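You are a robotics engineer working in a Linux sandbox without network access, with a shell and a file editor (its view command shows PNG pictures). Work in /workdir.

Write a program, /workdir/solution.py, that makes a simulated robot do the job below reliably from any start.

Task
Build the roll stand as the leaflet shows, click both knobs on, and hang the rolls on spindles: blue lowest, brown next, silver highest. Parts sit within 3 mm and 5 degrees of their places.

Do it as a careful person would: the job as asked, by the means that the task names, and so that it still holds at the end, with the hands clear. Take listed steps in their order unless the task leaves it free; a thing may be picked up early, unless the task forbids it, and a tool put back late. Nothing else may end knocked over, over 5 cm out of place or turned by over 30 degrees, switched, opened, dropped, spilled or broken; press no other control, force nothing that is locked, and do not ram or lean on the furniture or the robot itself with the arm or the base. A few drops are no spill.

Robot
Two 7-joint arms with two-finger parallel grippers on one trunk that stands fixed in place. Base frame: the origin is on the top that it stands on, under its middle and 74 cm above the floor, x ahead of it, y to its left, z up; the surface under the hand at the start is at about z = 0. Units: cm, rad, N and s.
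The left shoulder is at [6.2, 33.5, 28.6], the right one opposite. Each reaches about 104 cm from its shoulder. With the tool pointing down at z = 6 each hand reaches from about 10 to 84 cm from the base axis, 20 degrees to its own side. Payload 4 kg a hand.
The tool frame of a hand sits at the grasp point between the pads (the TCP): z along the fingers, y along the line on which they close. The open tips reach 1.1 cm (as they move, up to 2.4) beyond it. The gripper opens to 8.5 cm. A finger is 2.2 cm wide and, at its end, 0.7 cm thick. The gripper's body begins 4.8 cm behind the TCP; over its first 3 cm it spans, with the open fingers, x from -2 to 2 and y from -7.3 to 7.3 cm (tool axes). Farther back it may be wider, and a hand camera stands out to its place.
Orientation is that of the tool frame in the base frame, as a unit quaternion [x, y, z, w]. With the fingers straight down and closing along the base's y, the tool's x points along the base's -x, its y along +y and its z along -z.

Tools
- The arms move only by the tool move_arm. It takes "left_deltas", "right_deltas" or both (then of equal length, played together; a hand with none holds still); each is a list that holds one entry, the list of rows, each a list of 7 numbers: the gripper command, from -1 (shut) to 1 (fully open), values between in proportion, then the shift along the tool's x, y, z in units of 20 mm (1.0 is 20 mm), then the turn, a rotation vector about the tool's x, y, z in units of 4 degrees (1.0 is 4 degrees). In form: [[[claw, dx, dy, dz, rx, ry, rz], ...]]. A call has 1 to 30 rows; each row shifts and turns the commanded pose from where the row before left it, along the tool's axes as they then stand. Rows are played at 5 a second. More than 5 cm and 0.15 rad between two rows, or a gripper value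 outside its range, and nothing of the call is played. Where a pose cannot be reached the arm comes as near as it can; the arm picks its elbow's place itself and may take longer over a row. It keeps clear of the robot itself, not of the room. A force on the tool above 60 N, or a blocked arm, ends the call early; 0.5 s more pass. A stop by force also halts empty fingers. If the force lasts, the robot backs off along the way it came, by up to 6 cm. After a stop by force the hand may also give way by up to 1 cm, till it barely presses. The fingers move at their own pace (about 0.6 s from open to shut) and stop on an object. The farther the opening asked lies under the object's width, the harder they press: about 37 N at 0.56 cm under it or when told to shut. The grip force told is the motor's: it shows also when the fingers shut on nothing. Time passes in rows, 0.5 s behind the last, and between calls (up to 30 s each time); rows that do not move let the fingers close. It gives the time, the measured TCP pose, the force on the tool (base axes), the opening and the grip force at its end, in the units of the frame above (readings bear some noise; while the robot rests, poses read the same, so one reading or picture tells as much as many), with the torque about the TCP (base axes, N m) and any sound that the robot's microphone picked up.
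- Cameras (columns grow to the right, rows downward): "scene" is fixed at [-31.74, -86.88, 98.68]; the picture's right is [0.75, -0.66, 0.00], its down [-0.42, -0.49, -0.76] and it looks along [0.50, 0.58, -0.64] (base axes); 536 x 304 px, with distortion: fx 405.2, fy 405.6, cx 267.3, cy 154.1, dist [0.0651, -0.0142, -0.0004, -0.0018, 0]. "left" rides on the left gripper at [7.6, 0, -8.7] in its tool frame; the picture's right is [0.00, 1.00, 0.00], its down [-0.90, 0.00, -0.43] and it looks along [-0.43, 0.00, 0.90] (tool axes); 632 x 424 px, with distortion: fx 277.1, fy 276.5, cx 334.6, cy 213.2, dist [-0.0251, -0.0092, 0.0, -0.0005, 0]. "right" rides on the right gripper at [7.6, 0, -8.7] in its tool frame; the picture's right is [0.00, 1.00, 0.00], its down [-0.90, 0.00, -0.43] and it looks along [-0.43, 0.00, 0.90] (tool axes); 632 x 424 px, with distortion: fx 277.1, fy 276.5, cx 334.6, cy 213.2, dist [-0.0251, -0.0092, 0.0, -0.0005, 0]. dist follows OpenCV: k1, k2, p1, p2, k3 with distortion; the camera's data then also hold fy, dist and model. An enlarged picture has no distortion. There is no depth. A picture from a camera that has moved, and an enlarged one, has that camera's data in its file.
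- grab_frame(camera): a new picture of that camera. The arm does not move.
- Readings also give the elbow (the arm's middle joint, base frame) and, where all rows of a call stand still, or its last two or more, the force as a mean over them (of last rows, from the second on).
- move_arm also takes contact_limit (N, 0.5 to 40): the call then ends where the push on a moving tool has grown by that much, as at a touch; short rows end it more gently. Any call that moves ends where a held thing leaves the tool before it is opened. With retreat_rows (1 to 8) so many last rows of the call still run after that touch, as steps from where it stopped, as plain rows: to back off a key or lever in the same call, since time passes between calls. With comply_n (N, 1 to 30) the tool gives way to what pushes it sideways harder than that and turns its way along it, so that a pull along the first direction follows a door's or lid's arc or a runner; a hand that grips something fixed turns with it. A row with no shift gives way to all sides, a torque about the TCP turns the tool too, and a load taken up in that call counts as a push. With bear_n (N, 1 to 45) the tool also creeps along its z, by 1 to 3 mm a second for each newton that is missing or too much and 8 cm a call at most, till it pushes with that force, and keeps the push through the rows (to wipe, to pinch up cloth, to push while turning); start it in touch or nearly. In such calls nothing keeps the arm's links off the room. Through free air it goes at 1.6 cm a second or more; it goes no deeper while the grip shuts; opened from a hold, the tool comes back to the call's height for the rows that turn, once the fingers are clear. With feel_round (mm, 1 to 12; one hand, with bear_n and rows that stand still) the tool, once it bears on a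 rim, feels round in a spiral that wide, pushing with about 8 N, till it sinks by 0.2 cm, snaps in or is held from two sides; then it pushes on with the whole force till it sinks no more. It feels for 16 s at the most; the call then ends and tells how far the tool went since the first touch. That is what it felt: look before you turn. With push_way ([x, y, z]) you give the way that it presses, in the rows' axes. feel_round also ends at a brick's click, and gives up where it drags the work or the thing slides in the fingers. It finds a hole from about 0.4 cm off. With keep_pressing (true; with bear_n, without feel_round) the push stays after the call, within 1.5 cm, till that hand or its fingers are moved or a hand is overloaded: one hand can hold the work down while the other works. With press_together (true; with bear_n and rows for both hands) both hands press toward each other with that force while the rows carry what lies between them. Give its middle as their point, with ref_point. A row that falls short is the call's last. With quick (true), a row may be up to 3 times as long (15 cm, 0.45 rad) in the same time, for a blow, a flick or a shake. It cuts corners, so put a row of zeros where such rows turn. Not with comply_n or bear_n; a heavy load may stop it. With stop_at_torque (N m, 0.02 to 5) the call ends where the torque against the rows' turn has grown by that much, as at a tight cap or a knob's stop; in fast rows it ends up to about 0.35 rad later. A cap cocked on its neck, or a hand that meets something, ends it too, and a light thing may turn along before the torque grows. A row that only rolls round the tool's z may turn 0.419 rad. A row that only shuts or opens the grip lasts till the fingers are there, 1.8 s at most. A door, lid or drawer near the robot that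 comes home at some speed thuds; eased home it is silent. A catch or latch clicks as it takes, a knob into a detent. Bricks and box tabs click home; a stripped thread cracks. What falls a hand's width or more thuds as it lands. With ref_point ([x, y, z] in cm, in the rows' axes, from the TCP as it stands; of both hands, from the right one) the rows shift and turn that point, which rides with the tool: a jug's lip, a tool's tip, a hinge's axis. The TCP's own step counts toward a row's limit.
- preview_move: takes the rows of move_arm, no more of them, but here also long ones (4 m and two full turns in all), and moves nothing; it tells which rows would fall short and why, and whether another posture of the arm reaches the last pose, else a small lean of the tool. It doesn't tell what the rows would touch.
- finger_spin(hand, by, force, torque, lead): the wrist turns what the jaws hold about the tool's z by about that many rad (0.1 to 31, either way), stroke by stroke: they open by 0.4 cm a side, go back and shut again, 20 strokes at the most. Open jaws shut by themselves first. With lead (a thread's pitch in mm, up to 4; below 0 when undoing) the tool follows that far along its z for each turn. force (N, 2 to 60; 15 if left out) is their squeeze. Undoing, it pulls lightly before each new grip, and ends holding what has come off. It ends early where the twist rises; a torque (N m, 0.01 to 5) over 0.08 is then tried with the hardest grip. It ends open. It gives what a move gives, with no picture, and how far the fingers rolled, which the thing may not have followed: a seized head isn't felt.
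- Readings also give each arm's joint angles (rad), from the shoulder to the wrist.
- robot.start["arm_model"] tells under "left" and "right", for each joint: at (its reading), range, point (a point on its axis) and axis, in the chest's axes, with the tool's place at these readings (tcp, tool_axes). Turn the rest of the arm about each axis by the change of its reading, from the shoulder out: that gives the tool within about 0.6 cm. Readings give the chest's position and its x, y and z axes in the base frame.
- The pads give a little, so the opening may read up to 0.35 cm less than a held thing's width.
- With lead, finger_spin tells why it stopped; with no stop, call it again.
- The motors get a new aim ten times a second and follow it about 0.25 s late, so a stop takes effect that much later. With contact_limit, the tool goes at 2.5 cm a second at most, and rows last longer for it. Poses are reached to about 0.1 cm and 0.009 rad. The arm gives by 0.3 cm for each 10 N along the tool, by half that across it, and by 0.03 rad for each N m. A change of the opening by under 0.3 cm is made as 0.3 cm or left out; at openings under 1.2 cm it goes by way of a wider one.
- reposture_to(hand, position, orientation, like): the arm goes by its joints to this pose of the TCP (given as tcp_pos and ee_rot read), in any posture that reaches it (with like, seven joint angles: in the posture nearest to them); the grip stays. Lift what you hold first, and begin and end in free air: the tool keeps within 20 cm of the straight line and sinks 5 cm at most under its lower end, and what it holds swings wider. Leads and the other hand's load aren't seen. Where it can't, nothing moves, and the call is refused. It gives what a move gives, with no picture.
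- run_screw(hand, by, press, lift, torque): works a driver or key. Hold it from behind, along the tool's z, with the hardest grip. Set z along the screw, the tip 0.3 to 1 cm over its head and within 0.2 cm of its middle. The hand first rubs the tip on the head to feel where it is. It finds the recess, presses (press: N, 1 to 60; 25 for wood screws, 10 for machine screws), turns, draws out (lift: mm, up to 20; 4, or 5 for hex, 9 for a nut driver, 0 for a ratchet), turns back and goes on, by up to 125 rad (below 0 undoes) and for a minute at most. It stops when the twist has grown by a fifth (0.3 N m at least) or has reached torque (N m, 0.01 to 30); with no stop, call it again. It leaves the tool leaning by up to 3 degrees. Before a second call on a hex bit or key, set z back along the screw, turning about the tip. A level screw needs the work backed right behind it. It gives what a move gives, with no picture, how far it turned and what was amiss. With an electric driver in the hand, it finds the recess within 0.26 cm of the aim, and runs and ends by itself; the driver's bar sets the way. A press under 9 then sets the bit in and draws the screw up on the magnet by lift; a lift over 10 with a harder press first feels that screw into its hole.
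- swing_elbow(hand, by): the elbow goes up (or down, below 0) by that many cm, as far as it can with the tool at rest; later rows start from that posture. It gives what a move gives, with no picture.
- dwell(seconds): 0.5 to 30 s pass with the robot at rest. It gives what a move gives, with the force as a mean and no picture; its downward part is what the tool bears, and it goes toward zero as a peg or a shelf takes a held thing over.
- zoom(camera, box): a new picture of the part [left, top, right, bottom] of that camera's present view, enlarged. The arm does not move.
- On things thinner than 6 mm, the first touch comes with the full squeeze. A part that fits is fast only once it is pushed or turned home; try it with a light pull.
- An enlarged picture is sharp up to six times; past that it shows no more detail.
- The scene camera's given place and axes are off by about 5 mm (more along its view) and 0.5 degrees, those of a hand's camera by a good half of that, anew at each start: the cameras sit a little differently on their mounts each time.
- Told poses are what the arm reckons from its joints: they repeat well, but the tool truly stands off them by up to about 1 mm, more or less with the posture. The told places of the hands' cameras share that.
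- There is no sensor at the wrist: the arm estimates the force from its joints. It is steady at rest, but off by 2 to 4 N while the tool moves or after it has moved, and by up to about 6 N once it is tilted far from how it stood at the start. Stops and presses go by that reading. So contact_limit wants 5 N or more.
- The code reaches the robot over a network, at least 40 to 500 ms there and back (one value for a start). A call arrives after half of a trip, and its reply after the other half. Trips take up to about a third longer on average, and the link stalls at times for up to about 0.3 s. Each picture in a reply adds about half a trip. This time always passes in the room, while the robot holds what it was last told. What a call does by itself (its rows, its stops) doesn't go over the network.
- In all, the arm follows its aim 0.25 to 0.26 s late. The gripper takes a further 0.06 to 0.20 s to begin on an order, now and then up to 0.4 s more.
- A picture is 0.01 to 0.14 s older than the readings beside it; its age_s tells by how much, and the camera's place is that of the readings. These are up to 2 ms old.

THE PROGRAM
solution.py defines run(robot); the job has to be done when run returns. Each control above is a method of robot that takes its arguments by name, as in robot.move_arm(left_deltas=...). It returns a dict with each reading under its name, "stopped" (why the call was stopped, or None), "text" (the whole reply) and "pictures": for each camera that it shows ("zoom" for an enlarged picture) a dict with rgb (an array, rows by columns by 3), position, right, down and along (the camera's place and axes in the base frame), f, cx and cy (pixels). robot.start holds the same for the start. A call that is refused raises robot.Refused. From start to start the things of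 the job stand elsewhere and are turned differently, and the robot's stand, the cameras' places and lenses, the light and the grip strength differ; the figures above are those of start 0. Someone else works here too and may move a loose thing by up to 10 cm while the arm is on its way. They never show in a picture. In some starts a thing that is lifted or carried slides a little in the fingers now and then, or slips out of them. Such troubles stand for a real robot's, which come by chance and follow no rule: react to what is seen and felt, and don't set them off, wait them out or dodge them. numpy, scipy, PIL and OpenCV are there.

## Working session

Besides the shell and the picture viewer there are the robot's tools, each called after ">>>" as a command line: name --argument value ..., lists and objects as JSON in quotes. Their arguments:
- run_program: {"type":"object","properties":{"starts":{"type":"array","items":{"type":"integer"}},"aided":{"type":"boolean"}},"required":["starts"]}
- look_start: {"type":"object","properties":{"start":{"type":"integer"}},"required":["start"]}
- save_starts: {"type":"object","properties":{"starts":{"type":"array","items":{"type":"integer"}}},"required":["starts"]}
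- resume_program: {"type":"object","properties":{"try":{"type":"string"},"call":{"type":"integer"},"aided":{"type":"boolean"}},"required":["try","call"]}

Start 0 reads:
t: 0.0
left_tcp_pos: [45.23, 8.09, 33.55]
left_ee_rot: [-0.001, 1.0, 0.0, 0.0]
left_force: [0.0, 0.0, 0.0]
left_ft_torque: [0.0, 0.0, 0.0]
left_grip_width: 8.53
left_grasp_force: 0.0
left_joint angles: [0.344, 0.394, -0.34, 1.297, 0.129, 1.471, 2.466]
left_elbow: [21.19, 28.21, 67.5]
right_tcp_pos: [43.17, -32.99, 26.88]
right_ee_rot: [0.0, 1.0, 0.0, 0.001]
right_force: [0.0, 0.0, 0.0]
right_ft_torque: [0.0, 0.0, 0.0]
right_grip_width: 8.53
right_grasp_force: 0.0
right_joint angles: [-0.925, 0.752, -1.646, 1.744, 0.754, 1.496, 2.321]
right_elbow: [22.1, -56.29, 59.69]
chest position: [-0.02, 0.02, 28.58]
chest axes: [[1.0, 0.0004, 0.0], [-0.0004, 1.0, 0.0], [0.0, 0.0, 1.0]]
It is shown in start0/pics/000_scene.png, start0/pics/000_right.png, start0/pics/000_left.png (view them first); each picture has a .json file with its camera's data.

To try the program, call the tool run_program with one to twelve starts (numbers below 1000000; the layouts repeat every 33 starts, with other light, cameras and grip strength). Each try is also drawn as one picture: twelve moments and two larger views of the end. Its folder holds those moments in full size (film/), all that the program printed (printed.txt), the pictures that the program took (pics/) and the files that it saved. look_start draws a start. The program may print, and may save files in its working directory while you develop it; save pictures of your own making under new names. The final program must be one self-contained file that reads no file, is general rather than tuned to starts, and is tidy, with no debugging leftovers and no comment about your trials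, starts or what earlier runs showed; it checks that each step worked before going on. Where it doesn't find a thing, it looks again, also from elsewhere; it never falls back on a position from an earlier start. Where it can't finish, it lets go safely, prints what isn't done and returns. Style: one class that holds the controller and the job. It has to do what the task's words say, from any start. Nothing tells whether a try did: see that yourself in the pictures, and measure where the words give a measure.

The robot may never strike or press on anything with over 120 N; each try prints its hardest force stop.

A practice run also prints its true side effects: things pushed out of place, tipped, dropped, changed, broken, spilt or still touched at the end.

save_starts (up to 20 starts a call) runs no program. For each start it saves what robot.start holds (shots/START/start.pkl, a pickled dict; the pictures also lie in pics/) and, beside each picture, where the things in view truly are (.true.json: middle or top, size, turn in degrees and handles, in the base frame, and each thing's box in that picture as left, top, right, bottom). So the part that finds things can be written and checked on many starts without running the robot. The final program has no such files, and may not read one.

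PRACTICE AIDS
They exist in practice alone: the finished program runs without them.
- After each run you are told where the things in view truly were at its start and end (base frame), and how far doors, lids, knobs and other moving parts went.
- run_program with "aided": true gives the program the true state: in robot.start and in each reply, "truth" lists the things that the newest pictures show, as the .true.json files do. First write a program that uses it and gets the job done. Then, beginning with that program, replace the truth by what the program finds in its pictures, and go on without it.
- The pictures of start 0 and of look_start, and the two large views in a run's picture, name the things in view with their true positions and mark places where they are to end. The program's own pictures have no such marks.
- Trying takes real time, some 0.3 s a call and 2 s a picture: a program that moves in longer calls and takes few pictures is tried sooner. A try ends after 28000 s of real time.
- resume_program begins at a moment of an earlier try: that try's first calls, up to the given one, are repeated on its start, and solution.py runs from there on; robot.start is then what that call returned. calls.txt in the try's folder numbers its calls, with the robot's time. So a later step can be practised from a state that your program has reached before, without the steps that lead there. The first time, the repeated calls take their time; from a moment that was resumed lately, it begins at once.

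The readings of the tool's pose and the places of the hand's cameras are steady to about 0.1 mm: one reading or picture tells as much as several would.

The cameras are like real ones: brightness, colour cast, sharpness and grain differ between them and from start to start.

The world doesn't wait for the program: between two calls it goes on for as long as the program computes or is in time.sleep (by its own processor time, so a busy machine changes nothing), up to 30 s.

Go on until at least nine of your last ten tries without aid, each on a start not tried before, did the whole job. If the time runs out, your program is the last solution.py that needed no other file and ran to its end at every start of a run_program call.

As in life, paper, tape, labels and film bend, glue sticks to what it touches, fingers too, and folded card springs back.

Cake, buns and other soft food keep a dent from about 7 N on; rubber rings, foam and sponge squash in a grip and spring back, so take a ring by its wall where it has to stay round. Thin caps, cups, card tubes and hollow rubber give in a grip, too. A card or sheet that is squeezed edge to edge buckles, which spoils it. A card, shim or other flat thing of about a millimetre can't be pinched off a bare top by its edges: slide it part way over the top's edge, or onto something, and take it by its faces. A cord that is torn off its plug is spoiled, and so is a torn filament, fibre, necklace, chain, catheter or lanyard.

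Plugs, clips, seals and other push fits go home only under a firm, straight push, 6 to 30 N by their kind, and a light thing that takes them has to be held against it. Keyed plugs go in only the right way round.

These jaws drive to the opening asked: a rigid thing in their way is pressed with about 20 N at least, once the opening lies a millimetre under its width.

```bash
cd /workdir; ls -laR . | head -50; cat start0/pics/*.json
```

```text
.:
total 16
drwxr-xr-x  4 agent agent 4096 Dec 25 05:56 .
drwxr-xr-x 22 root  root  4096 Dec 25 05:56 ..
drwxr-xr-x  2 agent agent 4096 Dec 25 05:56 pics
drwxr-xr-x  3 agent agent 4096 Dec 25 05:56 start0

./pics:
total 8
drwxr-xr-x 2 agent agent 4096 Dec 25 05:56 .
drwxr-xr-x 4 agent agent 4096 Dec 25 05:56 ..

./start0:
total 12
drwxr-xr-x 3 agent agent 4096 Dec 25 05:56 .
drwxr-xr-x 4 agent agent 4096 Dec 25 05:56 ..
drwxr-xr-x 2 agent agent 4096 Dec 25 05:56 pics

./start0/pics:
total 964
drwxr-xr-x 2 agent agent   4096 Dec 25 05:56 .
drwxr-xr-x 3 agent agent   4096 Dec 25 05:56 ..
-rw-r--r-- 1 agent agent    270 Jan  1  1970 000_left.json
-rw-r--r-- 1 agent agent 377105 Jan  1  1970 000_left.png
-rw-r--r-- 1 agent agent    266 Jan  1  1970 000_right.json
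-rw-r--r-- 1 agent agent 315250 Jan  1  1970 000_right.png
-rw-r--r-- 1 agent agent    277 Jan  1  1970 000_scene.json
-rw-r--r-- 1 agent agent 268640 Jan  1  1970 000_scene.png
{"position": [37.57, 8.21, 42.19], "right": [-0.0021, 1.0, -0.0013], "down": [0.9035, 0.0024, 0.4286], "along": [0.4286, -0.0002, -0.9035], "f": 277.1, "cx": 334.6, "cy": 213.2, "fy": 276.5, "dist": [-0.0251, -0.0092, 0.0, -0.0005, 0], "model": "radial", "age_s": 0.115}{"position": [35.48, -32.98, 35.52], "right": [-0.001, 1.0, 0.0], "down": [0.9028, 0.0009, 0.4302], "along": [0.4302, 0.0005, -0.9028], "f": 277.1, "cx": 334.6, "cy": 213.2, "fy": 276.5, "dist": [-0.0251, -0.0092, 0.0, -0.0005, 0], "model": "radial", "age_s": 0.138}{"position": [-31.74, -86.88, 98.68], "right": [0.7527, -0.6583, 0.0], "down": [-0.4245, -0.4854, -0.7643], "along": [0.5031, 0.5753, -0.6449], "f": 405.2, "cx": 267.3, "cy": 154.1, "fy": 405.6, "dist": [0.0651, -0.0142, -0.0004, -0.0018, 0], "model": "radial", "age_s": 0.113}
```

View /workdir/start0/pics/000_scene.png

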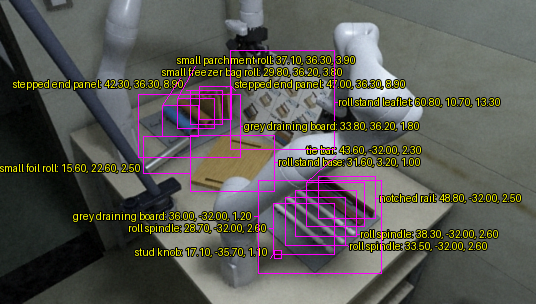

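View /workdir/start0/pics/000_right.png

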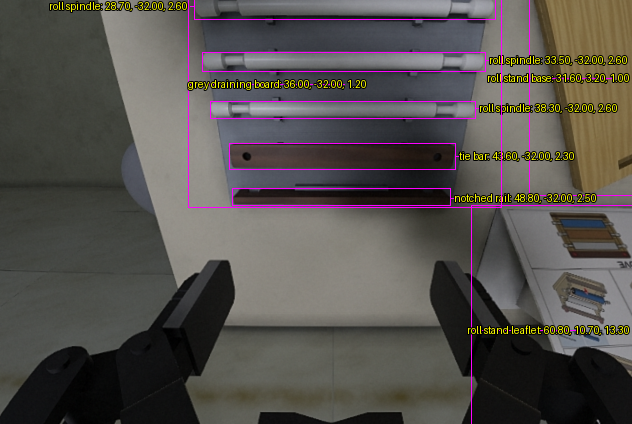

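View /workdir/start0/pics/000_left.png

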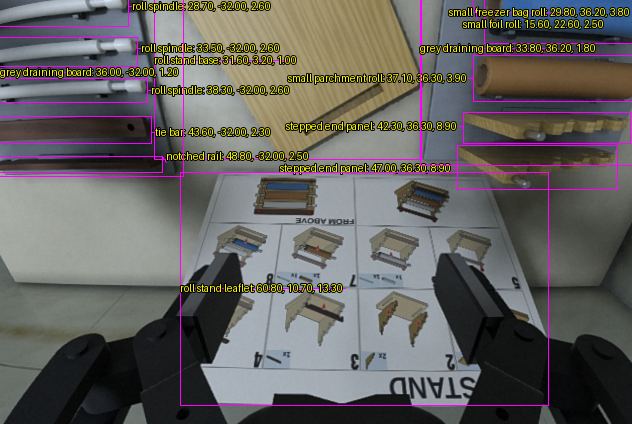

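>>> save_starts --starts '[0,1,2,3,4,5,6,7,8,9,10,11,12,13,14,15,16,17,18,19]'

```text
shots/0: start.pkl, pics/000_scene.true.json, pics/000_right.true.json, pics/000_left.true.json
shots/1: start.pkl, pics/000_scene.true.json, pics/000_right.true.json, pics/000_left.true.json
shots/2: start.pkl, pics/000_scene.true.json, pics/000_right.true.json, pics/000_left.true.json
shots/3: start.pkl, pics/000_scene.true.json, pics/000_right.true.json, pics/000_left.true.json
shots/4: start.pkl, pics/000_scene.true.json, pics/000_right.true.json, pics/000_left.true.json
shots/5: start.pkl, pics/000_scene.true.json, pics/000_right.true.json, pics/000_left.true.json
shots/6: start.pkl, pics/000_scene.true.json, pics/000_right.true.json, pics/000_left.true.json
shots/7: start.pkl, pics/000_scene.true.json, pics/000_right.true.json, pics/000_left.true.json
shots/8: start.pkl, pics/000_scene.true.json, pics/000_right.true.json, pics/000_left.true.json
shots/9: start.pkl, pics/000_scene.true.json, pics/000_right.true.json, pics/000_left.true.json
shots/10: start.pkl, pics/000_scene.true.json, pics/000_right.true.json, pics/000_left.true.json
shots/11: start.pkl, pics/000_scene.true.json, pics/000_right.true.json, pics/000_left.true.json
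shots/12: start.pkl, pics/000_scene.true.json, pics/000_right.true.json, pics/000_left.true.json
shots/13: start.pkl, pics/000_scene.true.json, pics/000_right.true.json, pics/000_left.true.json
shots/14: start.pkl, pics/000_scene.true.json, pics/000_right.true.json, pics/000_left.true.json
shots/15: start.pkl, pics/000_scene.true.json, pics/000_right.true.json, pics/000_left.true.json
shots/16: start.pkl, pics/000_scene.true.json, pics/000_right.true.json, pics/000_left.true.json
shots/17: start.pkl, pics/000_scene.true.json, pics/000_right.true.json, pics/000_left.true.json
shots/18: start.pkl, pics/000_scene.true.json, pics/000_right.true.json, pics/000_left.true.json
shots/19: start.pkl, pics/000_scene.true.json, pics/000_right.true.json, pics/000_left.true.json
```

>>> look_start --start 1

```text
t: 0.0
left_tcp_pos: [44.3, 31.54, 32.72]
left_ee_rot: [-0.001, 1.0, 0.0, 0.0]
left_force: [0.0, 0.0, 0.0]
left_ft_torque: [0.0, 0.0, 0.0]
left_grip_width: 8.53
left_grasp_force: 0.0
left_joint angles: [-0.871, 0.548, -1.471, 1.566, 0.546, 1.524, 2.527]
left_elbow: [18.89, 50.1, 64.81]
right_tcp_pos: [37.43, -4.1, 33.25]
right_ee_rot: [0.0, 1.0, 0.0, 0.001]
right_force: [0.0, 0.0, 0.0]
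right_ft_torque: [0.0, 0.0, 0.0]
right_grip_width: 8.53
right_grasp_force: 0.1
right_joint angles: [0.604, 0.288, -0.188, 1.442, 0.054, 1.415, 2.349]
right_elbow: [16.11, -26.7, 68.99]
chest position: [-0.01, -0.02, 28.56]
chest axes: [[1.0, 0.0, 0.0], [0.0, 1.0, 0.0], [0.0, 0.0, 1.0]]
pictures: runs/002_start1/pics/000_scene.png, runs/002_start1/pics/000_right.png, runs/002_start1/pics/000_left.png
```

```bash
cd /workdir; ls shots/0 shots/0/pics; cat shots/0/pics/000_scene.true.json; echo; python3 -c "
import pickle
d=pickle.load(open('shots/0/start.pkl','rb'))
for k,v in d.items():
    if k!='pictures': print(k, v)
for k,v in d['pictures'].items():
    print(k,{a:b for a,b in v.items() if a!='rgb'})
"; nproc; free -g; python3 -V; pip list 2>/dev/null
```

```text
shots/0:
pics
start.pkl

shots/0/pics:
000_left.json
000_left.png
000_left.true.json
000_right.json
000_right.png
000_right.true.json
000_scene.json
000_scene.png
000_scene.true.json
{"time_s": 0.0, "things": [{"name": "roll stand base", "centre": [31.6, 3.2, 1.0], "size": [27.0, 22.0, 2.0], "yaw": -151.0, "tilt": 0, "foot_top_z": [0.0, 2.0], "box": [190, 135, 274, 191]}, {"name": "stepped end panel", "centre": [42.3, 36.3, 8.9], "size": [21.0, 1.2, 15.7], "yaw": -90.0, "tilt": 0, "foot_top_z": [1.0, 16.7], "box": [190, 90, 222, 124]}, {"name": "stepped end panel", "centre": [47.0, 36.3, 8.9], "size": [21.0, 1.2, 15.7], "yaw": -90.0, "tilt": 0, "foot_top_z": [1.0, 16.7], "box": [199, 86, 231, 119]}, {"name": "roll spindle", "centre": [28.7, -32.0, 2.6], "size": [29.0, 1.6, 1.6], "yaw": -90.0, "tilt": 10, "foot_top_z": [1.7, 3.5], "box": [273, 203, 334, 254]}, {"name": "small freezer bag roll", "centre": [29.8, 36.2, 3.8], "size": [20.0, 4.1, 4.1], "yaw": -90.0, "tilt": 0, "foot_top_z": [1.8, 5.9], "box": [162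, 105, 198, 136]}, {"name": "roll spindle", "centre": [33.5, -32.0, 2.6], "size": [29.0, 1.6, 1.6], "yaw": -90.0, "tilt": 10, "foot_top_z": [1.7, 3.5], "box": [285, 197, 345, 245]}, {"name": "small parchment roll", "centre": [37.1, 36.3, 3.9], "size": [20.0, 4.3, 4.3], "yaw": -90.0, "tilt": 0, "foot_top_z": [1.8, 6.1], "box": [177, 98, 214, 128]}, {"name": "roll spindle", "centre": [38.3, -32.0, 2.6], "size": [29.0, 1.6, 1.6], "yaw": -90.0, "tilt": 10, "foot_top_z": [1.7, 3.5], "box": [295, 190, 356, 236]}, {"name": "small foil roll", "centre": [15.6, 22.6, 2.5], "size": [20.0, 3.5, 3.5], "yaw": -171.0, "tilt": 4, "foot_top_z": [0.0, 5.0], "box": [143, 136, 190, 173]}, {"name": "notched rail", "centre": [48.8, -32.0, 2.5], "size": [26.6, 1.0, 3.0], "yaw": -90.0, "tilt": 0, "foot_top_z": [1.0, 4.0], "box": [318, 176, 375, 218]}, {"name": "tie bar", "centre": [43.6, -32.0, 2.3], "size": [26.6, 2.8, 1.0], "yaw": -90.0, "tilt": 0, "foot_top_z": [1.8, 2.8], "box": [306, 182, 364, 226]}, {"name": "stud knob", "centre": [17.1, -35.7, 1.1], "size": [2.1, 2.1, 2.1], "yaw": 169.0, "tilt": 0, "foot_top_z": [0.0, 2.1], "box": [274, 250, 281, 258]}, {"name": "grey draining board", "centre": [36.0, -32.0, 1.2], "size": [30.0, 30.0, 2.4], "yaw": -90.0, "tilt": 0, "foot_top_z": [0.0, 2.4], "box": [258, 180, 381, 273]}, {"name": "roll stand leaflet", "centre": [60.8, 10.7, 13.3], "size": [42.0, 19.3, 26.5], "yaw": -91.0, "tilt": 0, "foot_top_z": [0.0, 26.5], "box": [230, 50, 334, 149]}, {"name": "grey draining board", "centre": [33.8, 36.2, 1.8], "size": [30.0, 30.0, 3.5], "yaw": -90.0, "tilt": 0, "foot_top_z": [0.0, 3.5], "box": [138, 94, 240, 157]}]}
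stopped None
text t: 0.0
left_tcp_pos: [45.23, 8.09, 33.55]
left_ee_rot: [-0.001, 1.0, 0.0, 0.0]
left_force: [0.0, 0.0, 0.0]
left_ft_torque: [0.0, 0.0, 0.0]
left_grip_width: 8.53
left_grasp_force: 0.0
left_joint angles: [0.344, 0.394, -0.34, 1.297, 0.129, 1.471, 2.466]
left_elbow: [21.19, 28.21, 67.5]
right_tcp_pos: [43.17, -32.99, 26.88]
right_ee_rot: [0.0, 1.0, 0.0, 0.001]
right_force: [0.0, 0.0, 0.0]
right_ft_torque: [0.0, 0.0, 0.0]
right_grip_width: 8.53
right_grasp_force: 0.0
right_joint angles: [-0.925, 0.752, -1.646, 1.744, 0.754, 1.496, 2.321]
right_elbow: [22.1, -56.29, 59.69]
chest position: [-0.02, 0.02, 28.58]
chest axes: [[1.0, 0.0004, 0.0], [-0.0004, 1.0, 0.0], [0.0, 0.0, 1.0]]
t 0.0
left_tcp_pos [45.23, 8.09, 33.55]
left_ee_rot [-0.001, 1.0, 0.0, 0.0]
left_force [0.0, 0.0, 0.0]
left_ft_torque [0.0, 0.0, 0.0]
left_grip_width 8.53
left_grasp_force 0.0
left_joint angles [0.344, 0.394, -0.34, 1.297, 0.129, 1.471, 2.466]
left_elbow [21.19, 28.21, 67.5]
right_tcp_pos [43.17, -32.99, 26.88]
right_ee_rot [0.0, 1.0, 0.0, 0.001]
right_force [0.0, 0.0, 0.0]
right_ft_torque [0.0, 0.0, 0.0]
right_grip_width 8.53
right_grasp_force 0.0
right_joint angles [-0.925, 0.752, -1.646, 1.744, 0.754, 1.496, 2.321]
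right_elbow [22.1, -56.29, 59.69]
chest position [-0.02, 0.02, 28.58]
chest axes [[1.0, 0.0004, 0.0], [-0.0004, 1.0, 0.0], [0.0, 0.0, 1.0]]
arm_model {'left': {'at': [0.34453, 0.3941, -0.34121, 1.29695, 0.12881, 1.47166, 2.46667], 'range': [[-3.05433, 3.05433], [-2.19911, 2.19911], [-3.05433, 3.05433], [0.03491, 2.53073], [-3.05433, 3.05433], [-2.04204, 2.04204], [-3.05433, 3.05433]], 'point': [[6.0, 33.0, -12.83], [6.18, 33.51, 0.0], [14.0, 31.38, 19.43], [21.22, 28.15, 38.94], [37.03, 14.71, 36.96], [45.26, 8.11, 35.92], [45.24, 8.09, 19.17]], 'axis': [[0.0, 0.0, -1.0], [0.3377, 0.9413, 0.0], [0.3614, -0.1297, 0.9233], [0.609, 0.7827, -0.1285], [0.7774, -0.6212, -0.0987], [0.6241, 0.7813, -0.0007], [-0.0002, -0.0008, -1.0]], 'slides': [False, False, False, False, False, False, False], 'tcp': [45.24, 8.07, 4.97], 'tool_axes': [[-1.0, -0.0009, 0.0002], [-0.0009, 1.0, -0.0008], [-0.0002, -0.0008, -1.0]]}, 'right': {'at': [-0.92415, 0.75259, -1.64654, 1.74341, 0.75328, 1.49505, 2.32199], 'range': [[-3.05433, 3.05433], [-2.19911, 2.19911], [-3.05433, 3.05433], [0.03491, 2.53073], [-3.05433, 3.05433], [-2.04204, 2.04204], [-3.05433, 3.05433]], 'point': [[6.0, -33.0, -12.83], [5.57, -33.32, 0.0], [13.73, -45.19, 15.36], [22.07, -56.32, 31.15], [35.94, -40.79, 30.04], [43.13, -33.05, 29.25], [43.14, -33.04, 12.5]], 'axis': [[0.0, 0.0, 1.0], [0.7982, 0.6025, 0.0], [-0.4118, 0.5456, -0.7299], [-0.4989, 0.5353, 0.6816], [-0.6805, -0.7289, 0.0743], [-0.731, 0.6824, -0.0008], [-0.0014, -0.0004, 1.0]], 'slides': [False, False, False, False, False, False, False], 'tcp': [43.16, -33.03, -1.7], 'tool_axes': [[-1.0, -0.0002, -0.0014], [-0.0002, 1.0, 0.0004], [0.0014, 0.0004, -1.0]]}}
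scene {'position': array([-31.74, -86.88,  98.68]), 'right': array([ 0.7527, -0.6583,  0.    ]), 'down': array([-0.4245, -0.4854, -0.7643]), 'along': array([ 0.5031,  0.5753, -0.6449]), 'f': 405.2, 'cx': 267.3, 'cy': 154.1, 'fy': 405.6, 'dist': array([ 0.0651, -0.0142, -0.0004, -0.0018,  0.    ]), 'model': 'radial', 'age_s': 0.113}
right {'position': array([ 35.48, -32.98,  35.52]), 'right': array([-0.001,  1.   ,  0.   ]), 'down': array([9.028e-01, 9.000e-04, 4.302e-01]), 'along': array([ 4.302e-01,  5.000e-04, -9.028e-01]), 'f': 277.1, 'cx': 334.6, 'cy': 213.2, 'fy': 276.5, 'dist': array([-0.0251, -0.0092,  0.    , -0.0005,  0.    ]), 'model': 'radial', 'age_s': 0.138}
left {'position': array([37.57,  8.21, 42.19]), 'right': array([-0.0021,  1.    , -0.0013]), 'down': array([0.9035, 0.0024, 0.4286]), 'along': array([ 4.286e-01, -2.000e-04, -9.035e-01]), 'f': 277.1, 'cx': 334.6, 'cy': 213.2, 'fy': 276.5, 'dist': array([-0.0251, -0.0092,  0.    , -0.0005,  0.    ]), 'model': 'radial', 'age_s': 0.115}
2
               total        used        free      shared  buff/cache   available
Mem:               3           0           3           0           0           3
Swap:              0           0           0
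Python 3.13.15
```

View /workdir/runs/002_start1/pics/000_scene.png

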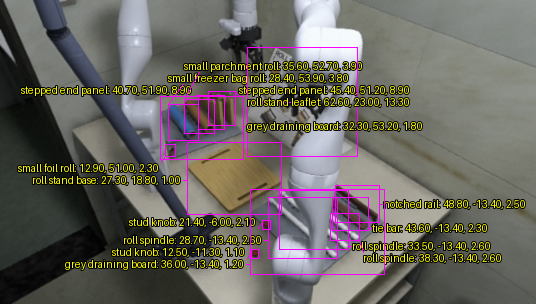

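```bash
cd /workdir; cat > tab.py <<'E'
import json,glob,pickle,sys
for s in map(int,sys.argv[1:]):
    things={}
    for c in ['scene','left','right']:
        for t in json.load(open(f'shots/{s}/pics/000_{c}.true.json'))['things']:
            things[(t['name'],tuple(t['centre']))]=t
    d=pickle.load(open(f'shots/{s}/start.pkl','rb'))
    print('== start',s,d['left_tcp_pos'],d['right_tcp_pos'],d['chest position'],d['pictures']['scene']['position'])
    for k in sorted(things):
        t=things[k]
        print('   ',t['name'],t['centre'],t['size'],t['yaw'],t['tilt'],t['foot_top_z'],{a:b for a,b in t.items() if a not in('name','centre','size','yaw','tilt','foot_top_z','box')} or '')
E
python3 tab.py 0 1 2 3 4 5 6 7
```

```text
== start 0 [45.23, 8.09, 33.55] [43.17, -32.99, 26.88] [-0.02, 0.02, 28.58] [-31.74 -86.88  98.68]
    grey draining board [33.8, 36.2, 1.8] [30.0, 30.0, 3.5] -90.0 0 [0.0, 3.5] 
    grey draining board [36.0, -32.0, 1.2] [30.0, 30.0, 2.4] -90.0 0 [0.0, 2.4] 
    notched rail [48.8, -32.0, 2.5] [26.6, 1.0, 3.0] -90.0 0 [1.0, 4.0] 
    roll spindle [28.7, -32.0, 2.6] [29.0, 1.6, 1.6] -90.0 10 [1.7, 3.5] 
    roll spindle [33.5, -32.0, 2.6] [29.0, 1.6, 1.6] -90.0 10 [1.7, 3.5] 
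    roll spindle [38.3, -32.0, 2.6] [29.0, 1.6, 1.6] -90.0 10 [1.7, 3.5] 
    roll stand base [31.6, 3.2, 1.0] [27.0, 22.0, 2.0] -151.0 0 [0.0, 2.0] 
    roll stand leaflet [60.8, 10.7, 13.3] [42.0, 19.3, 26.5] -91.0 0 [0.0, 26.5] 
    small foil roll [15.6, 22.6, 2.5] [20.0, 3.5, 3.5] -171.0 4 [0.0, 5.0] 
    small freezer bag roll [29.8, 36.2, 3.8] [20.0, 4.1, 4.1] -90.0 0 [1.8, 5.9] 
    small parchment roll [37.1, 36.3, 3.9] [20.0, 4.3, 4.3] -90.0 0 [1.8, 6.1] 
    stepped end panel [42.3, 36.3, 8.9] [21.0, 1.2, 15.7] -90.0 0 [1.0, 16.7] 
    stepped end panel [47.0, 36.3, 8.9] [21.0, 1.2, 15.7] -90.0 0 [1.0, 16.7] 
    stud knob [17.1, -35.7, 1.1] [2.1, 2.1, 2.1] 169.0 0 [0.0, 2.1] 
    tie bar [43.6, -32.0, 2.3] [26.6, 2.8, 1.0] -90.0 0 [1.8, 2.8] 
== start 1 [44.3, 31.54, 32.72] [37.43, -4.1, 33.25] [-0.01, -0.02, 28.56] [-31.01 -66.56 100.62]
    grey draining board [32.3, 53.2, 1.8] [30.0, 30.0, 3.5] -99.0 0 [0.0, 3.5] 
    grey draining board [36.0, -13.4, 1.2] [30.0, 30.0, 2.4] -90.0 0 [0.0, 2.4] 
    notched rail [48.8, -13.4, 2.5] [26.6, 1.0, 3.0] -90.0 0 [1.0, 4.0] 
    roll spindle [28.7, -13.4, 2.6] [29.0, 1.6, 1.6] -90.0 10 [1.7, 3.5] 
    roll spindle [33.5, -13.4, 2.6] [29.0, 1.6, 1.6] -90.0 10 [1.7, 3.5] 
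    roll spindle [38.3, -13.4, 2.6] [29.0, 1.6, 1.6] -90.0 10 [1.7, 3.5] 
    roll stand base [27.3, 18.8, 1.0] [27.0, 22.0, 2.0] -92.0 0 [0.0, 2.0] 
    roll stand leaflet [62.6, 23.0, 13.3] [42.0, 19.3, 26.5] -91.0 0 [0.0, 26.5] 
    small foil roll [12.9, 51.0, 2.3] [20.0, 3.5, 3.5] 111.0 6 [-0.1, 4.8] 
    small freezer bag roll [28.4, 53.9, 3.8] [20.0, 4.1, 4.1] -99.0 0 [1.8, 5.9] 
    small parchment roll [35.6, 52.7, 3.9] [20.0, 4.3, 4.3] -99.0 0 [1.8, 6.1] 
    stepped end panel [40.7, 51.9, 8.9] [21.0, 1.2, 15.7] -99.0 0 [1.0, 16.7] 
    stepped end panel [45.4, 51.2, 8.9] [21.0, 1.2, 15.7] -99.0 0 [1.0, 16.7] 
    stud knob [12.5, -11.3, 1.1] [2.1, 2.1, 2.1] -23.0 0 [0.0, 2.1] 
    stud knob [21.4, -6.0, 2.1] [2.1, 2.1, 2.1] 41.0 0 [1.0, 3.1] 
    tie bar [43.6, -13.4, 2.3] [26.6, 2.8, 1.0] -90.0 0 [1.8, 2.8] 
== start 2 [49.48, 22.56, 28.43] [44.67, -11.13, 33.0] [-0.02, 0.0, 28.58] [  3.81  12.16 113.33]
    grey draining board [34.7, 49.0, 1.8] [30.0, 30.0, 3.5] -92.0 0 [0.0, 3.5] 
    grey draining board [36.0, -22.0, 1.2] [30.0, 30.0, 2.4] -90.0 0 [0.0, 2.4] 
    notched rail [48.8, -22.0, 2.5] [26.6, 1.0, 3.0] -90.0 0 [1.0, 4.0] 
    roll spindle [28.7, -22.0, 2.6] [29.0, 1.6, 1.6] -90.0 10 [1.7, 3.5] 
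    roll spindle [33.5, -22.0, 2.6] [29.0, 1.6, 1.6] -90.0 10 [1.7, 3.5] 
    roll spindle [38.3, -22.0, 2.6] [29.0, 1.6, 1.6] -90.0 10 [1.7, 3.5] 
    roll stand base [29.6, 14.5, 1.0] [27.0, 22.0, 2.0] 62.0 0 [0.0, 2.0] 
    roll stand leaflet [63.1, 9.5, 13.3] [42.0, 19.3, 26.5] -90.0 0 [0.0, 26.5] 
    small foil roll [14.4, 46.7, 2.4] [20.0, 3.5, 3.5] -171.0 4 [0.0, 4.8] 
    small freezer bag roll [30.7, 49.1, 3.8] [20.0, 4.1, 4.1] -92.0 0 [1.8, 5.9] 
    small parchment roll [38.0, 48.8, 3.9] [20.0, 4.3, 4.3] -92.0 0 [1.8, 6.1] 
    stepped end panel [43.2, 48.6, 8.9] [21.0, 1.2, 15.7] -92.0 0 [1.0, 16.7] 
    stepped end panel [47.9, 48.4, 8.9] [21.0, 1.2, 15.7] -92.0 0 [1.0, 16.7] 
    stud knob [9.2, -6.2, 1.1] [2.1, 2.1, 2.1] 51.0 0 [0.0, 2.1] 
    stud knob [22.8, -18.2, 2.1] [2.1, 2.1, 2.1] -165.0 0 [1.0, 3.1] 
    tie bar [43.6, -22.0, 2.3] [26.6, 2.8, 1.0] -90.0 0 [1.8, 2.8] 
== start 3 [45.8, 3.9, 26.09] [42.8, -44.78, 35.06] [0.0, -0.0, 28.59] [ -45.78 -126.68  118.47]
    grey draining board [28.9, 34.1, 1.8] [30.0, 30.0, 3.5] -87.0 0 [0.0, 3.5] 
    grey draining board [31.0, -37.0, 1.2] [30.0, 30.0, 2.4] -90.0 0 [0.0, 2.4] 
    notched rail [43.8, -37.0, 2.5] [26.6, 1.0, 3.0] -90.0 0 [1.0, 4.0] 
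    roll spindle [23.7, -37.0, 2.6] [29.0, 1.6, 1.6] -90.0 10 [1.7, 3.5] 
    roll spindle [28.5, -37.0, 2.6] [29.0, 1.6, 1.6] -90.0 10 [1.7, 3.5] 
    roll spindle [33.3, -37.0, 2.6] [29.0, 1.6, 1.6] -90.0 10 [1.7, 3.5] 
    roll stand base [32.1, -3.0, 1.0] [27.0, 22.0, 2.0] 83.0 0 [0.0, 2.0] 
    roll stand leaflet [58.1, -3.5, 13.3] [42.0, 19.3, 26.5] -91.0 0 [0.0, 26.5] 
    small foil roll [10.9, 22.5, 2.5] [20.0, 3.5, 3.5] -175.0 4 [0.0, 5.0] 
    small freezer bag roll [24.9, 33.9, 3.8] [20.0, 4.1, 4.1] -87.0 0 [1.8, 5.9] 
    small parchment roll [32.2, 34.3, 3.9] [20.0, 4.3, 4.3] -87.0 0 [1.8, 6.1] 
    stepped end panel [37.4, 34.6, 8.9] [21.0, 1.2, 15.7] -87.0 0 [1.0, 16.7] 
    stepped end panel [42.1, 34.8, 8.9] [21.0, 1.2, 15.7] -87.0 0 [1.0, 16.7] 
    stud knob [4.5, -44.7, 1.1] [2.1, 2.1, 2.1] 25.0 0 [0.0, 2.1] 
    tie bar [38.6, -37.0, 2.3] [26.6, 2.8, 1.0] -90.0 0 [1.8, 2.8] 
== start 4 [54.0, -5.8, 33.08] [42.18, -62.29, 28.02] [0.01, 0.01, 28.59] [  8.9  -23.14 112.07]
    grey draining board [34.9, -42.6, 1.2] [30.0, 30.0, 2.4] -91.0 0 [0.0, 2.4] 
    notched rail [47.7, -42.7, 2.5] [26.6, 1.0, 3.0] -91.0 0 [1.0, 4.0] 
    roll spindle [27.6, -42.5, 2.6] [29.0, 1.6, 1.6] -91.0 10 [1.7, 3.5] 
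    roll spindle [32.4, -42.6, 2.6] [29.0, 1.6, 1.6] -91.0 10 [1.7, 3.5] 
    roll spindle [37.2, -42.6, 2.6] [29.0, 1.6, 1.6] -91.0 10 [1.7, 3.5] 
    roll stand base [34.5, -11.9, 1.0] [27.0, 22.0, 2.0] 91.0 0 [0.0, 2.0] 
    roll stand leaflet [62.5, -9.7, 13.3] [42.0, 19.3, 26.5] -90.0 0 [0.0, 26.5] 
    small foil roll [8.3, 17.8, 2.4] [20.0, 3.5, 3.5] 151.0 4 [0.0, 4.8] 
    small freezer bag roll [31.4, 7.0, 3.0] [20.0, 4.1, 4.1] 174.0 0 [1.0, 5.1] 
    small parchment roll [32.9, 21.7, 3.9] [20.0, 4.3, 4.3] -98.0 0 [1.8, 6.1] 
    stepped end panel [38.0, 21.0, 8.9] [21.0, 1.2, 15.7] -98.0 0 [1.0, 16.7] 
    stepped end panel [42.7, 20.3, 8.9] [21.0, 1.2, 15.7] -98.0 0 [1.0, 16.7] 
    stud knob [12.4, -27.0, 1.1] [2.1, 2.1, 2.1] -58.0 0 [0.0, 2.1] 
    stud knob [12.6, -39.1, 1.1] [2.1, 2.1, 2.1] -131.0 0 [0.0, 2.1] 
    tie bar [42.5, -42.7, 2.3] [26.6, 2.8, 1.0] -91.0 0 [1.8, 2.8] 
== start 5 [28.95, 59.45, 28.45] [43.71, -14.36, 30.16] [0.0, -0.02, 28.56] [  1.9  -16.18 109.29]
    grey draining board [36.0, -22.0, 1.2] [30.0, 30.0, 2.4] -90.0 0 [0.0, 2.4] 
    grey draining board [36.0, 45.0, 1.8] [30.0, 30.0, 3.5] -90.0 0 [0.0, 3.5] 
    notched rail [48.8, -22.0, 2.5] [26.6, 1.0, 3.0] -90.0 0 [1.0, 4.0] 
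    roll spindle [28.7, -22.0, 2.6] [29.0, 1.6, 1.6] -90.0 10 [1.7, 3.5] 
    roll spindle [33.5, -22.0, 2.6] [29.0, 1.6, 1.6] -90.0 10 [1.7, 3.5] 
    roll spindle [38.3, -22.0, 2.6] [29.0, 1.6, 1.6] -90.0 10 [1.7, 3.5] 
    roll stand base [36.6, 13.7, 1.0] [27.0, 22.0, 2.0] -96.0 0 [0.0, 2.0] 
    roll stand leaflet [62.5, 11.5, 13.3] [42.0, 19.3, 26.5] -90.0 0 [0.0, 26.5] 
    small foil roll [16.8, 50.5, 1.7] [20.0, 3.5, 3.5] -89.0 0 [0.0, 3.5] 
    small freezer bag roll [32.0, 45.0, 3.8] [20.0, 4.1, 4.1] -90.0 0 [1.8, 5.9] 
    small parchment roll [39.3, 45.0, 3.9] [20.0, 4.3, 4.3] -90.0 0 [1.8, 6.1] 
    stepped end panel [44.5, 45.0, 8.9] [21.0, 1.2, 15.7] -90.0 0 [1.0, 16.7] 
    stepped end panel [49.2, 45.0, 8.9] [21.0, 1.2, 15.7] -90.0 0 [1.0, 16.7] 
    stud knob [15.1, -19.8, 1.1] [2.1, 2.1, 2.1] -119.0 0 [0.0, 2.1] 
    stud knob [15.5, -6.9, 1.1] [2.1, 2.1, 2.1] 91.0 0 [0.0, 2.1] 
    tie bar [43.6, -22.0, 2.3] [26.6, 2.8, 1.0] -90.0 0 [1.8, 2.8] 
== start 6 [29.0, 74.6, 30.12] [37.39, -4.26, 31.32] [0.01, -0.0, 28.56] [-21.67 -28.71  87.63]
    grey draining board [35.4, 56.6, 1.8] [30.0, 30.0, 3.5] -90.0 0 [0.0, 3.5] 
    grey draining board [36.0, -12.0, 1.2] [30.0, 30.0, 2.4] -90.0 0 [0.0, 2.4] 
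    notched rail [48.8, -12.0, 2.5] [26.6, 1.0, 3.0] -90.0 0 [1.0, 4.0] 
    roll spindle [28.7, -12.0, 2.6] [29.0, 1.6, 1.6] -90.0 10 [1.7, 3.5] 
    roll spindle [33.5, -12.0, 2.6] [29.0, 1.6, 1.6] -90.0 10 [1.7, 3.5] 
    roll spindle [38.3, -12.0, 2.6] [29.0, 1.6, 1.6] -90.0 10 [1.7, 3.5] 
    roll stand base [28.6, 21.6, 1.0] [27.0, 22.0, 2.0] -6.0 0 [0.0, 2.0] 
    roll stand leaflet [63.0, 20.8, 13.3] [42.0, 19.3, 26.5] -90.0 0 [0.0, 26.5] 
    small foil roll [14.6, 47.4, 1.7] [20.0, 3.5, 3.5] 101.0 0 [0.0, 3.5] 
    small freezer bag roll [31.5, 48.3, 3.7] [20.0, 4.1, 4.1] -88.0 6 [0.7, 6.8] 
    small parchment roll [38.7, 56.6, 3.9] [20.0, 4.3, 4.3] -90.0 0 [1.8, 6.1] 
    stepped end panel [43.9, 56.7, 8.9] [21.0, 1.2, 15.7] -90.0 0 [1.0, 16.7] 
    stepped end panel [48.6, 56.7, 8.9] [21.0, 1.2, 15.7] -90.0 0 [1.0, 16.7] 
    stud knob [7.4, -17.1, 1.1] [2.1, 2.1, 2.1] -9.0 0 [0.0, 2.1] 
    stud knob [15.2, -14.4, 1.1] [2.1, 2.1, 2.1] -178.0 0 [0.0, 2.1] 
    tie bar [43.6, -12.0, 2.3] [26.6, 2.8, 1.0] -90.0 0 [1.8, 2.8] 
== start 7 [37.57, 1.87, 26.46] [46.95, -52.01, 31.31] [0.01, -0.0, 28.57] [ -53.21 -136.28  104.76]
    grey draining board [29.2, 31.3, 1.8] [30.0, 30.0, 3.5] -86.0 0 [0.0, 3.5] 
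    grey draining board [30.2, -34.5, 1.2] [30.0, 30.0, 2.4] -91.0 0 [0.0, 2.4] 
    notched rail [43.0, -34.7, 2.5] [26.6, 1.0, 3.0] -91.0 0 [1.0, 4.0] 
    roll spindle [22.9, -34.4, 2.6] [29.0, 1.6, 1.6] -91.0 10 [1.7, 3.5] 
    roll spindle [27.7, -34.5, 2.6] [29.0, 1.6, 1.6] -91.0 10 [1.7, 3.5] 
    roll spindle [32.5, -34.6, 2.6] [29.0, 1.6, 1.6] -91.0 10 [1.7, 3.5] 
    roll stand base [24.6, -3.7, 1.0] [27.0, 22.0, 2.0] -91.0 0 [0.0, 2.0] 
    roll stand leaflet [57.0, -7.0, 13.3] [42.0, 19.3, 26.5] -90.0 0 [0.0, 26.5] 
    small foil roll [7.8, 19.2, 2.3] [20.0, 3.5, 3.5] -28.0 4 [0.0, 4.6] 
    small freezer bag roll [25.2, 31.0, 3.8] [20.0, 4.1, 4.1] -86.0 0 [1.8, 5.9] 
    small parchment roll [32.5, 31.5, 3.9] [20.0, 4.3, 4.3] -86.0 0 [1.8, 6.1] 
    stepped end panel [37.7, 31.9, 8.9] [21.0, 1.2, 15.7] -86.0 0 [1.0, 16.7] 
    stepped end panel [42.4, 32.2, 8.9] [21.0, 1.2, 15.7] -86.0 0 [1.0, 16.7] 
    stud knob [17.8, -40.7, 2.1] [2.1, 2.1, 2.1] 110.0 0 [1.0, 3.1] 
    tie bar [37.8, -34.7, 2.3] [26.6, 2.8, 1.0] -91.0 0 [1.8, 2.8] 
```

```bash
cd /workdir; python3 -c "
import pickle,numpy as np,cv2
ims=[]
for s in range(20):
    d=pickle.load(open(f'shots/{s}/start.pkl','rb'))
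    im=d['pictures']['scene']['rgb']; print(s,im.shape,d['pictures']['left']['rgb'].shape,d['pictures']['left']['f'])
    im=cv2.resize(im,(536,304)).copy()
    cv2.putText(im,str(s),(5,20),0,0.7,(255,255,0),2)
    ims.append(im)
for k in range(2):
    g=ims[k*9:k*9+9]
    cv2.imwrite(f'pics/m{k}.png',np.vstack([np.hstack(g[i*3:i*3+3]) for i in range(3)])[...,::-1])
"
```

```text
0 (304, 536, 3) (424, 632, 3) 277.1
1 (304, 536, 3) (424, 632, 3) 277.1
2 (304, 536, 3) (424, 632, 3) 277.1
3 (304, 536, 3) (424, 632, 3) 277.1
4 (304, 536, 3) (424, 632, 3) 277.1
5 (304, 536, 3) (424, 632, 3) 277.1
6 (304, 536, 3) (424, 632, 3) 277.1
7 (304, 536, 3) (424, 632, 3) 277.1
8 (304, 536, 3) (424, 632, 3) 277.1
9 (304, 536, 3) (424, 632, 3) 277.1
10 (304, 536, 3) (424, 632, 3) 277.1
11 (304, 536, 3) (424, 632, 3) 277.1
12 (304, 536, 3) (424, 632, 3) 277.1
13 (304, 536, 3) (424, 632, 3) 277.1
14 (304, 536, 3) (424, 632, 3) 277.1
15 (304, 536, 3) (424, 632, 3) 277.1
16 (304, 536, 3) (424, 632, 3) 277.1
17 (304, 536, 3) (424, 632, 3) 277.1
18 (304, 536, 3) (424, 632, 3) 277.1
19 (304, 536, 3) (424, 632, 3) 277.1
```

View /workdir/pics/m0.png

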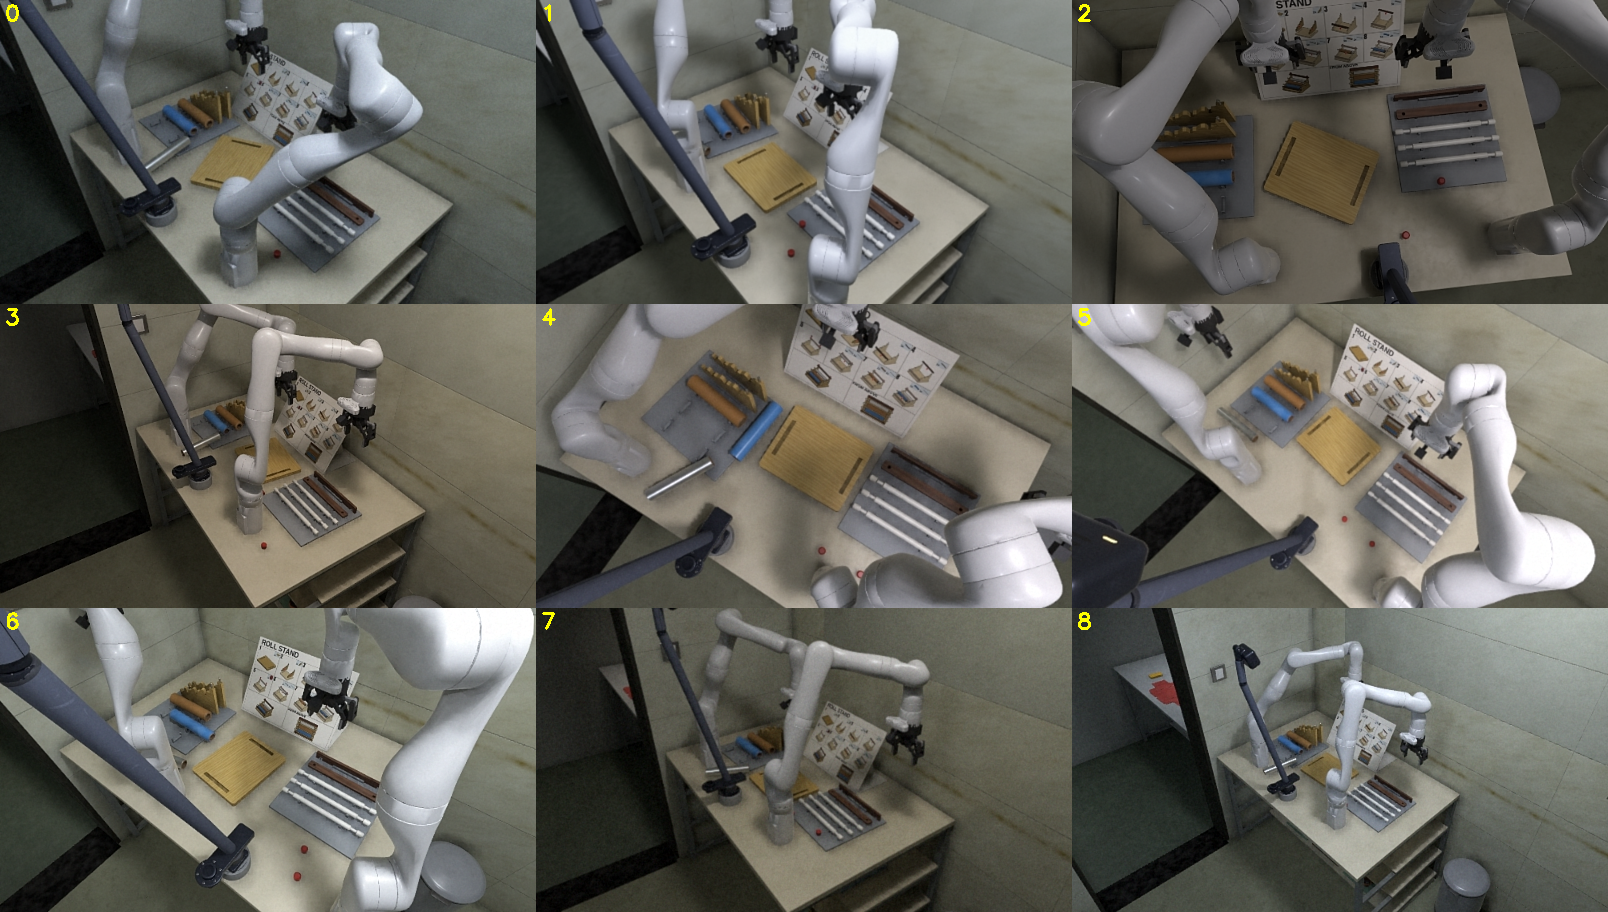

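View /workdir/pics/m1.png

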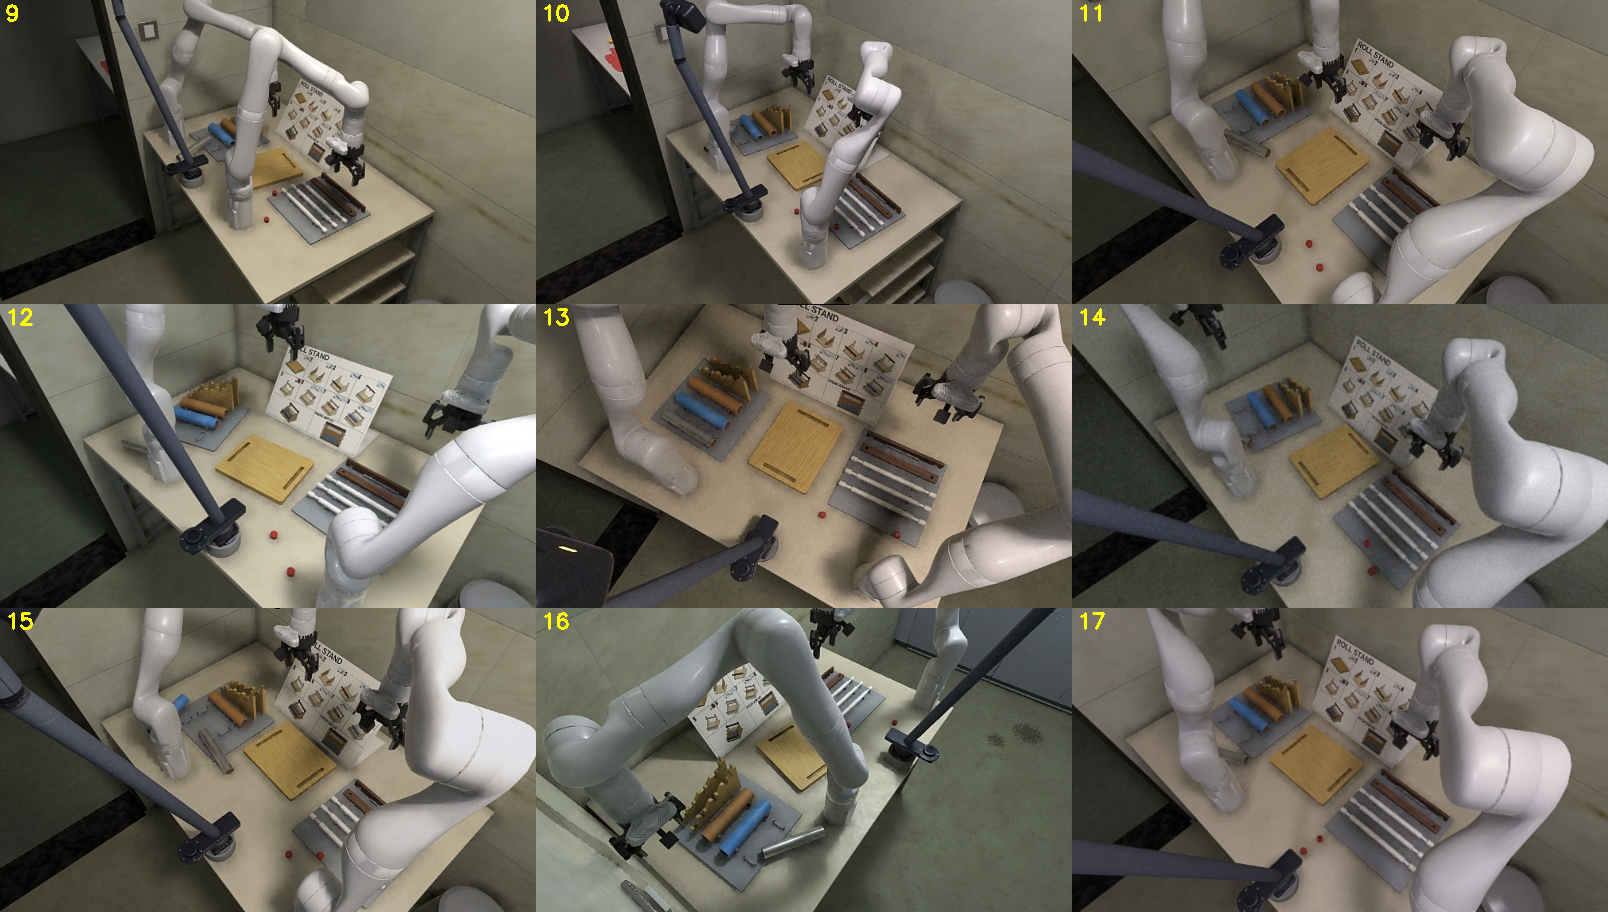

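>>> save_starts --starts '[20,21,22,23,24,25,26,27,28,29,30,31,32]'

```text
shots/20: start.pkl, pics/000_scene.true.json, pics/000_right.true.json, pics/000_left.true.json
shots/21: start.pkl, pics/000_scene.true.json, pics/000_right.true.json, pics/000_left.true.json
shots/22: start.pkl, pics/000_scene.true.json, pics/000_right.true.json, pics/000_left.true.json
shots/23: start.pkl, pics/000_scene.true.json, pics/000_right.true.json, pics/000_left.true.json
shots/24: start.pkl, pics/000_scene.true.json, pics/000_right.true.json, pics/000_left.true.json
shots/25: start.pkl, pics/000_scene.true.json, pics/000_right.true.json, pics/000_left.true.json
shots/26: start.pkl, pics/000_scene.true.json, pics/000_right.true.json, pics/000_left.true.json
shots/27: start.pkl, pics/000_scene.true.json, pics/000_right.true.json, pics/000_left.true.json
shots/28: start.pkl, pics/000_scene.true.json, pics/000_right.true.json, pics/000_left.true.json
shots/29: start.pkl, pics/000_scene.true.json, pics/000_right.true.json, pics/000_left.true.json
shots/30: start.pkl, pics/000_scene.true.json, pics/000_right.true.json, pics/000_left.true.json
shots/31: start.pkl, pics/000_scene.true.json, pics/000_right.true.json, pics/000_left.true.json
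shots/32: start.pkl, pics/000_scene.true.json, pics/000_right.true.json, pics/000_left.true.json
```

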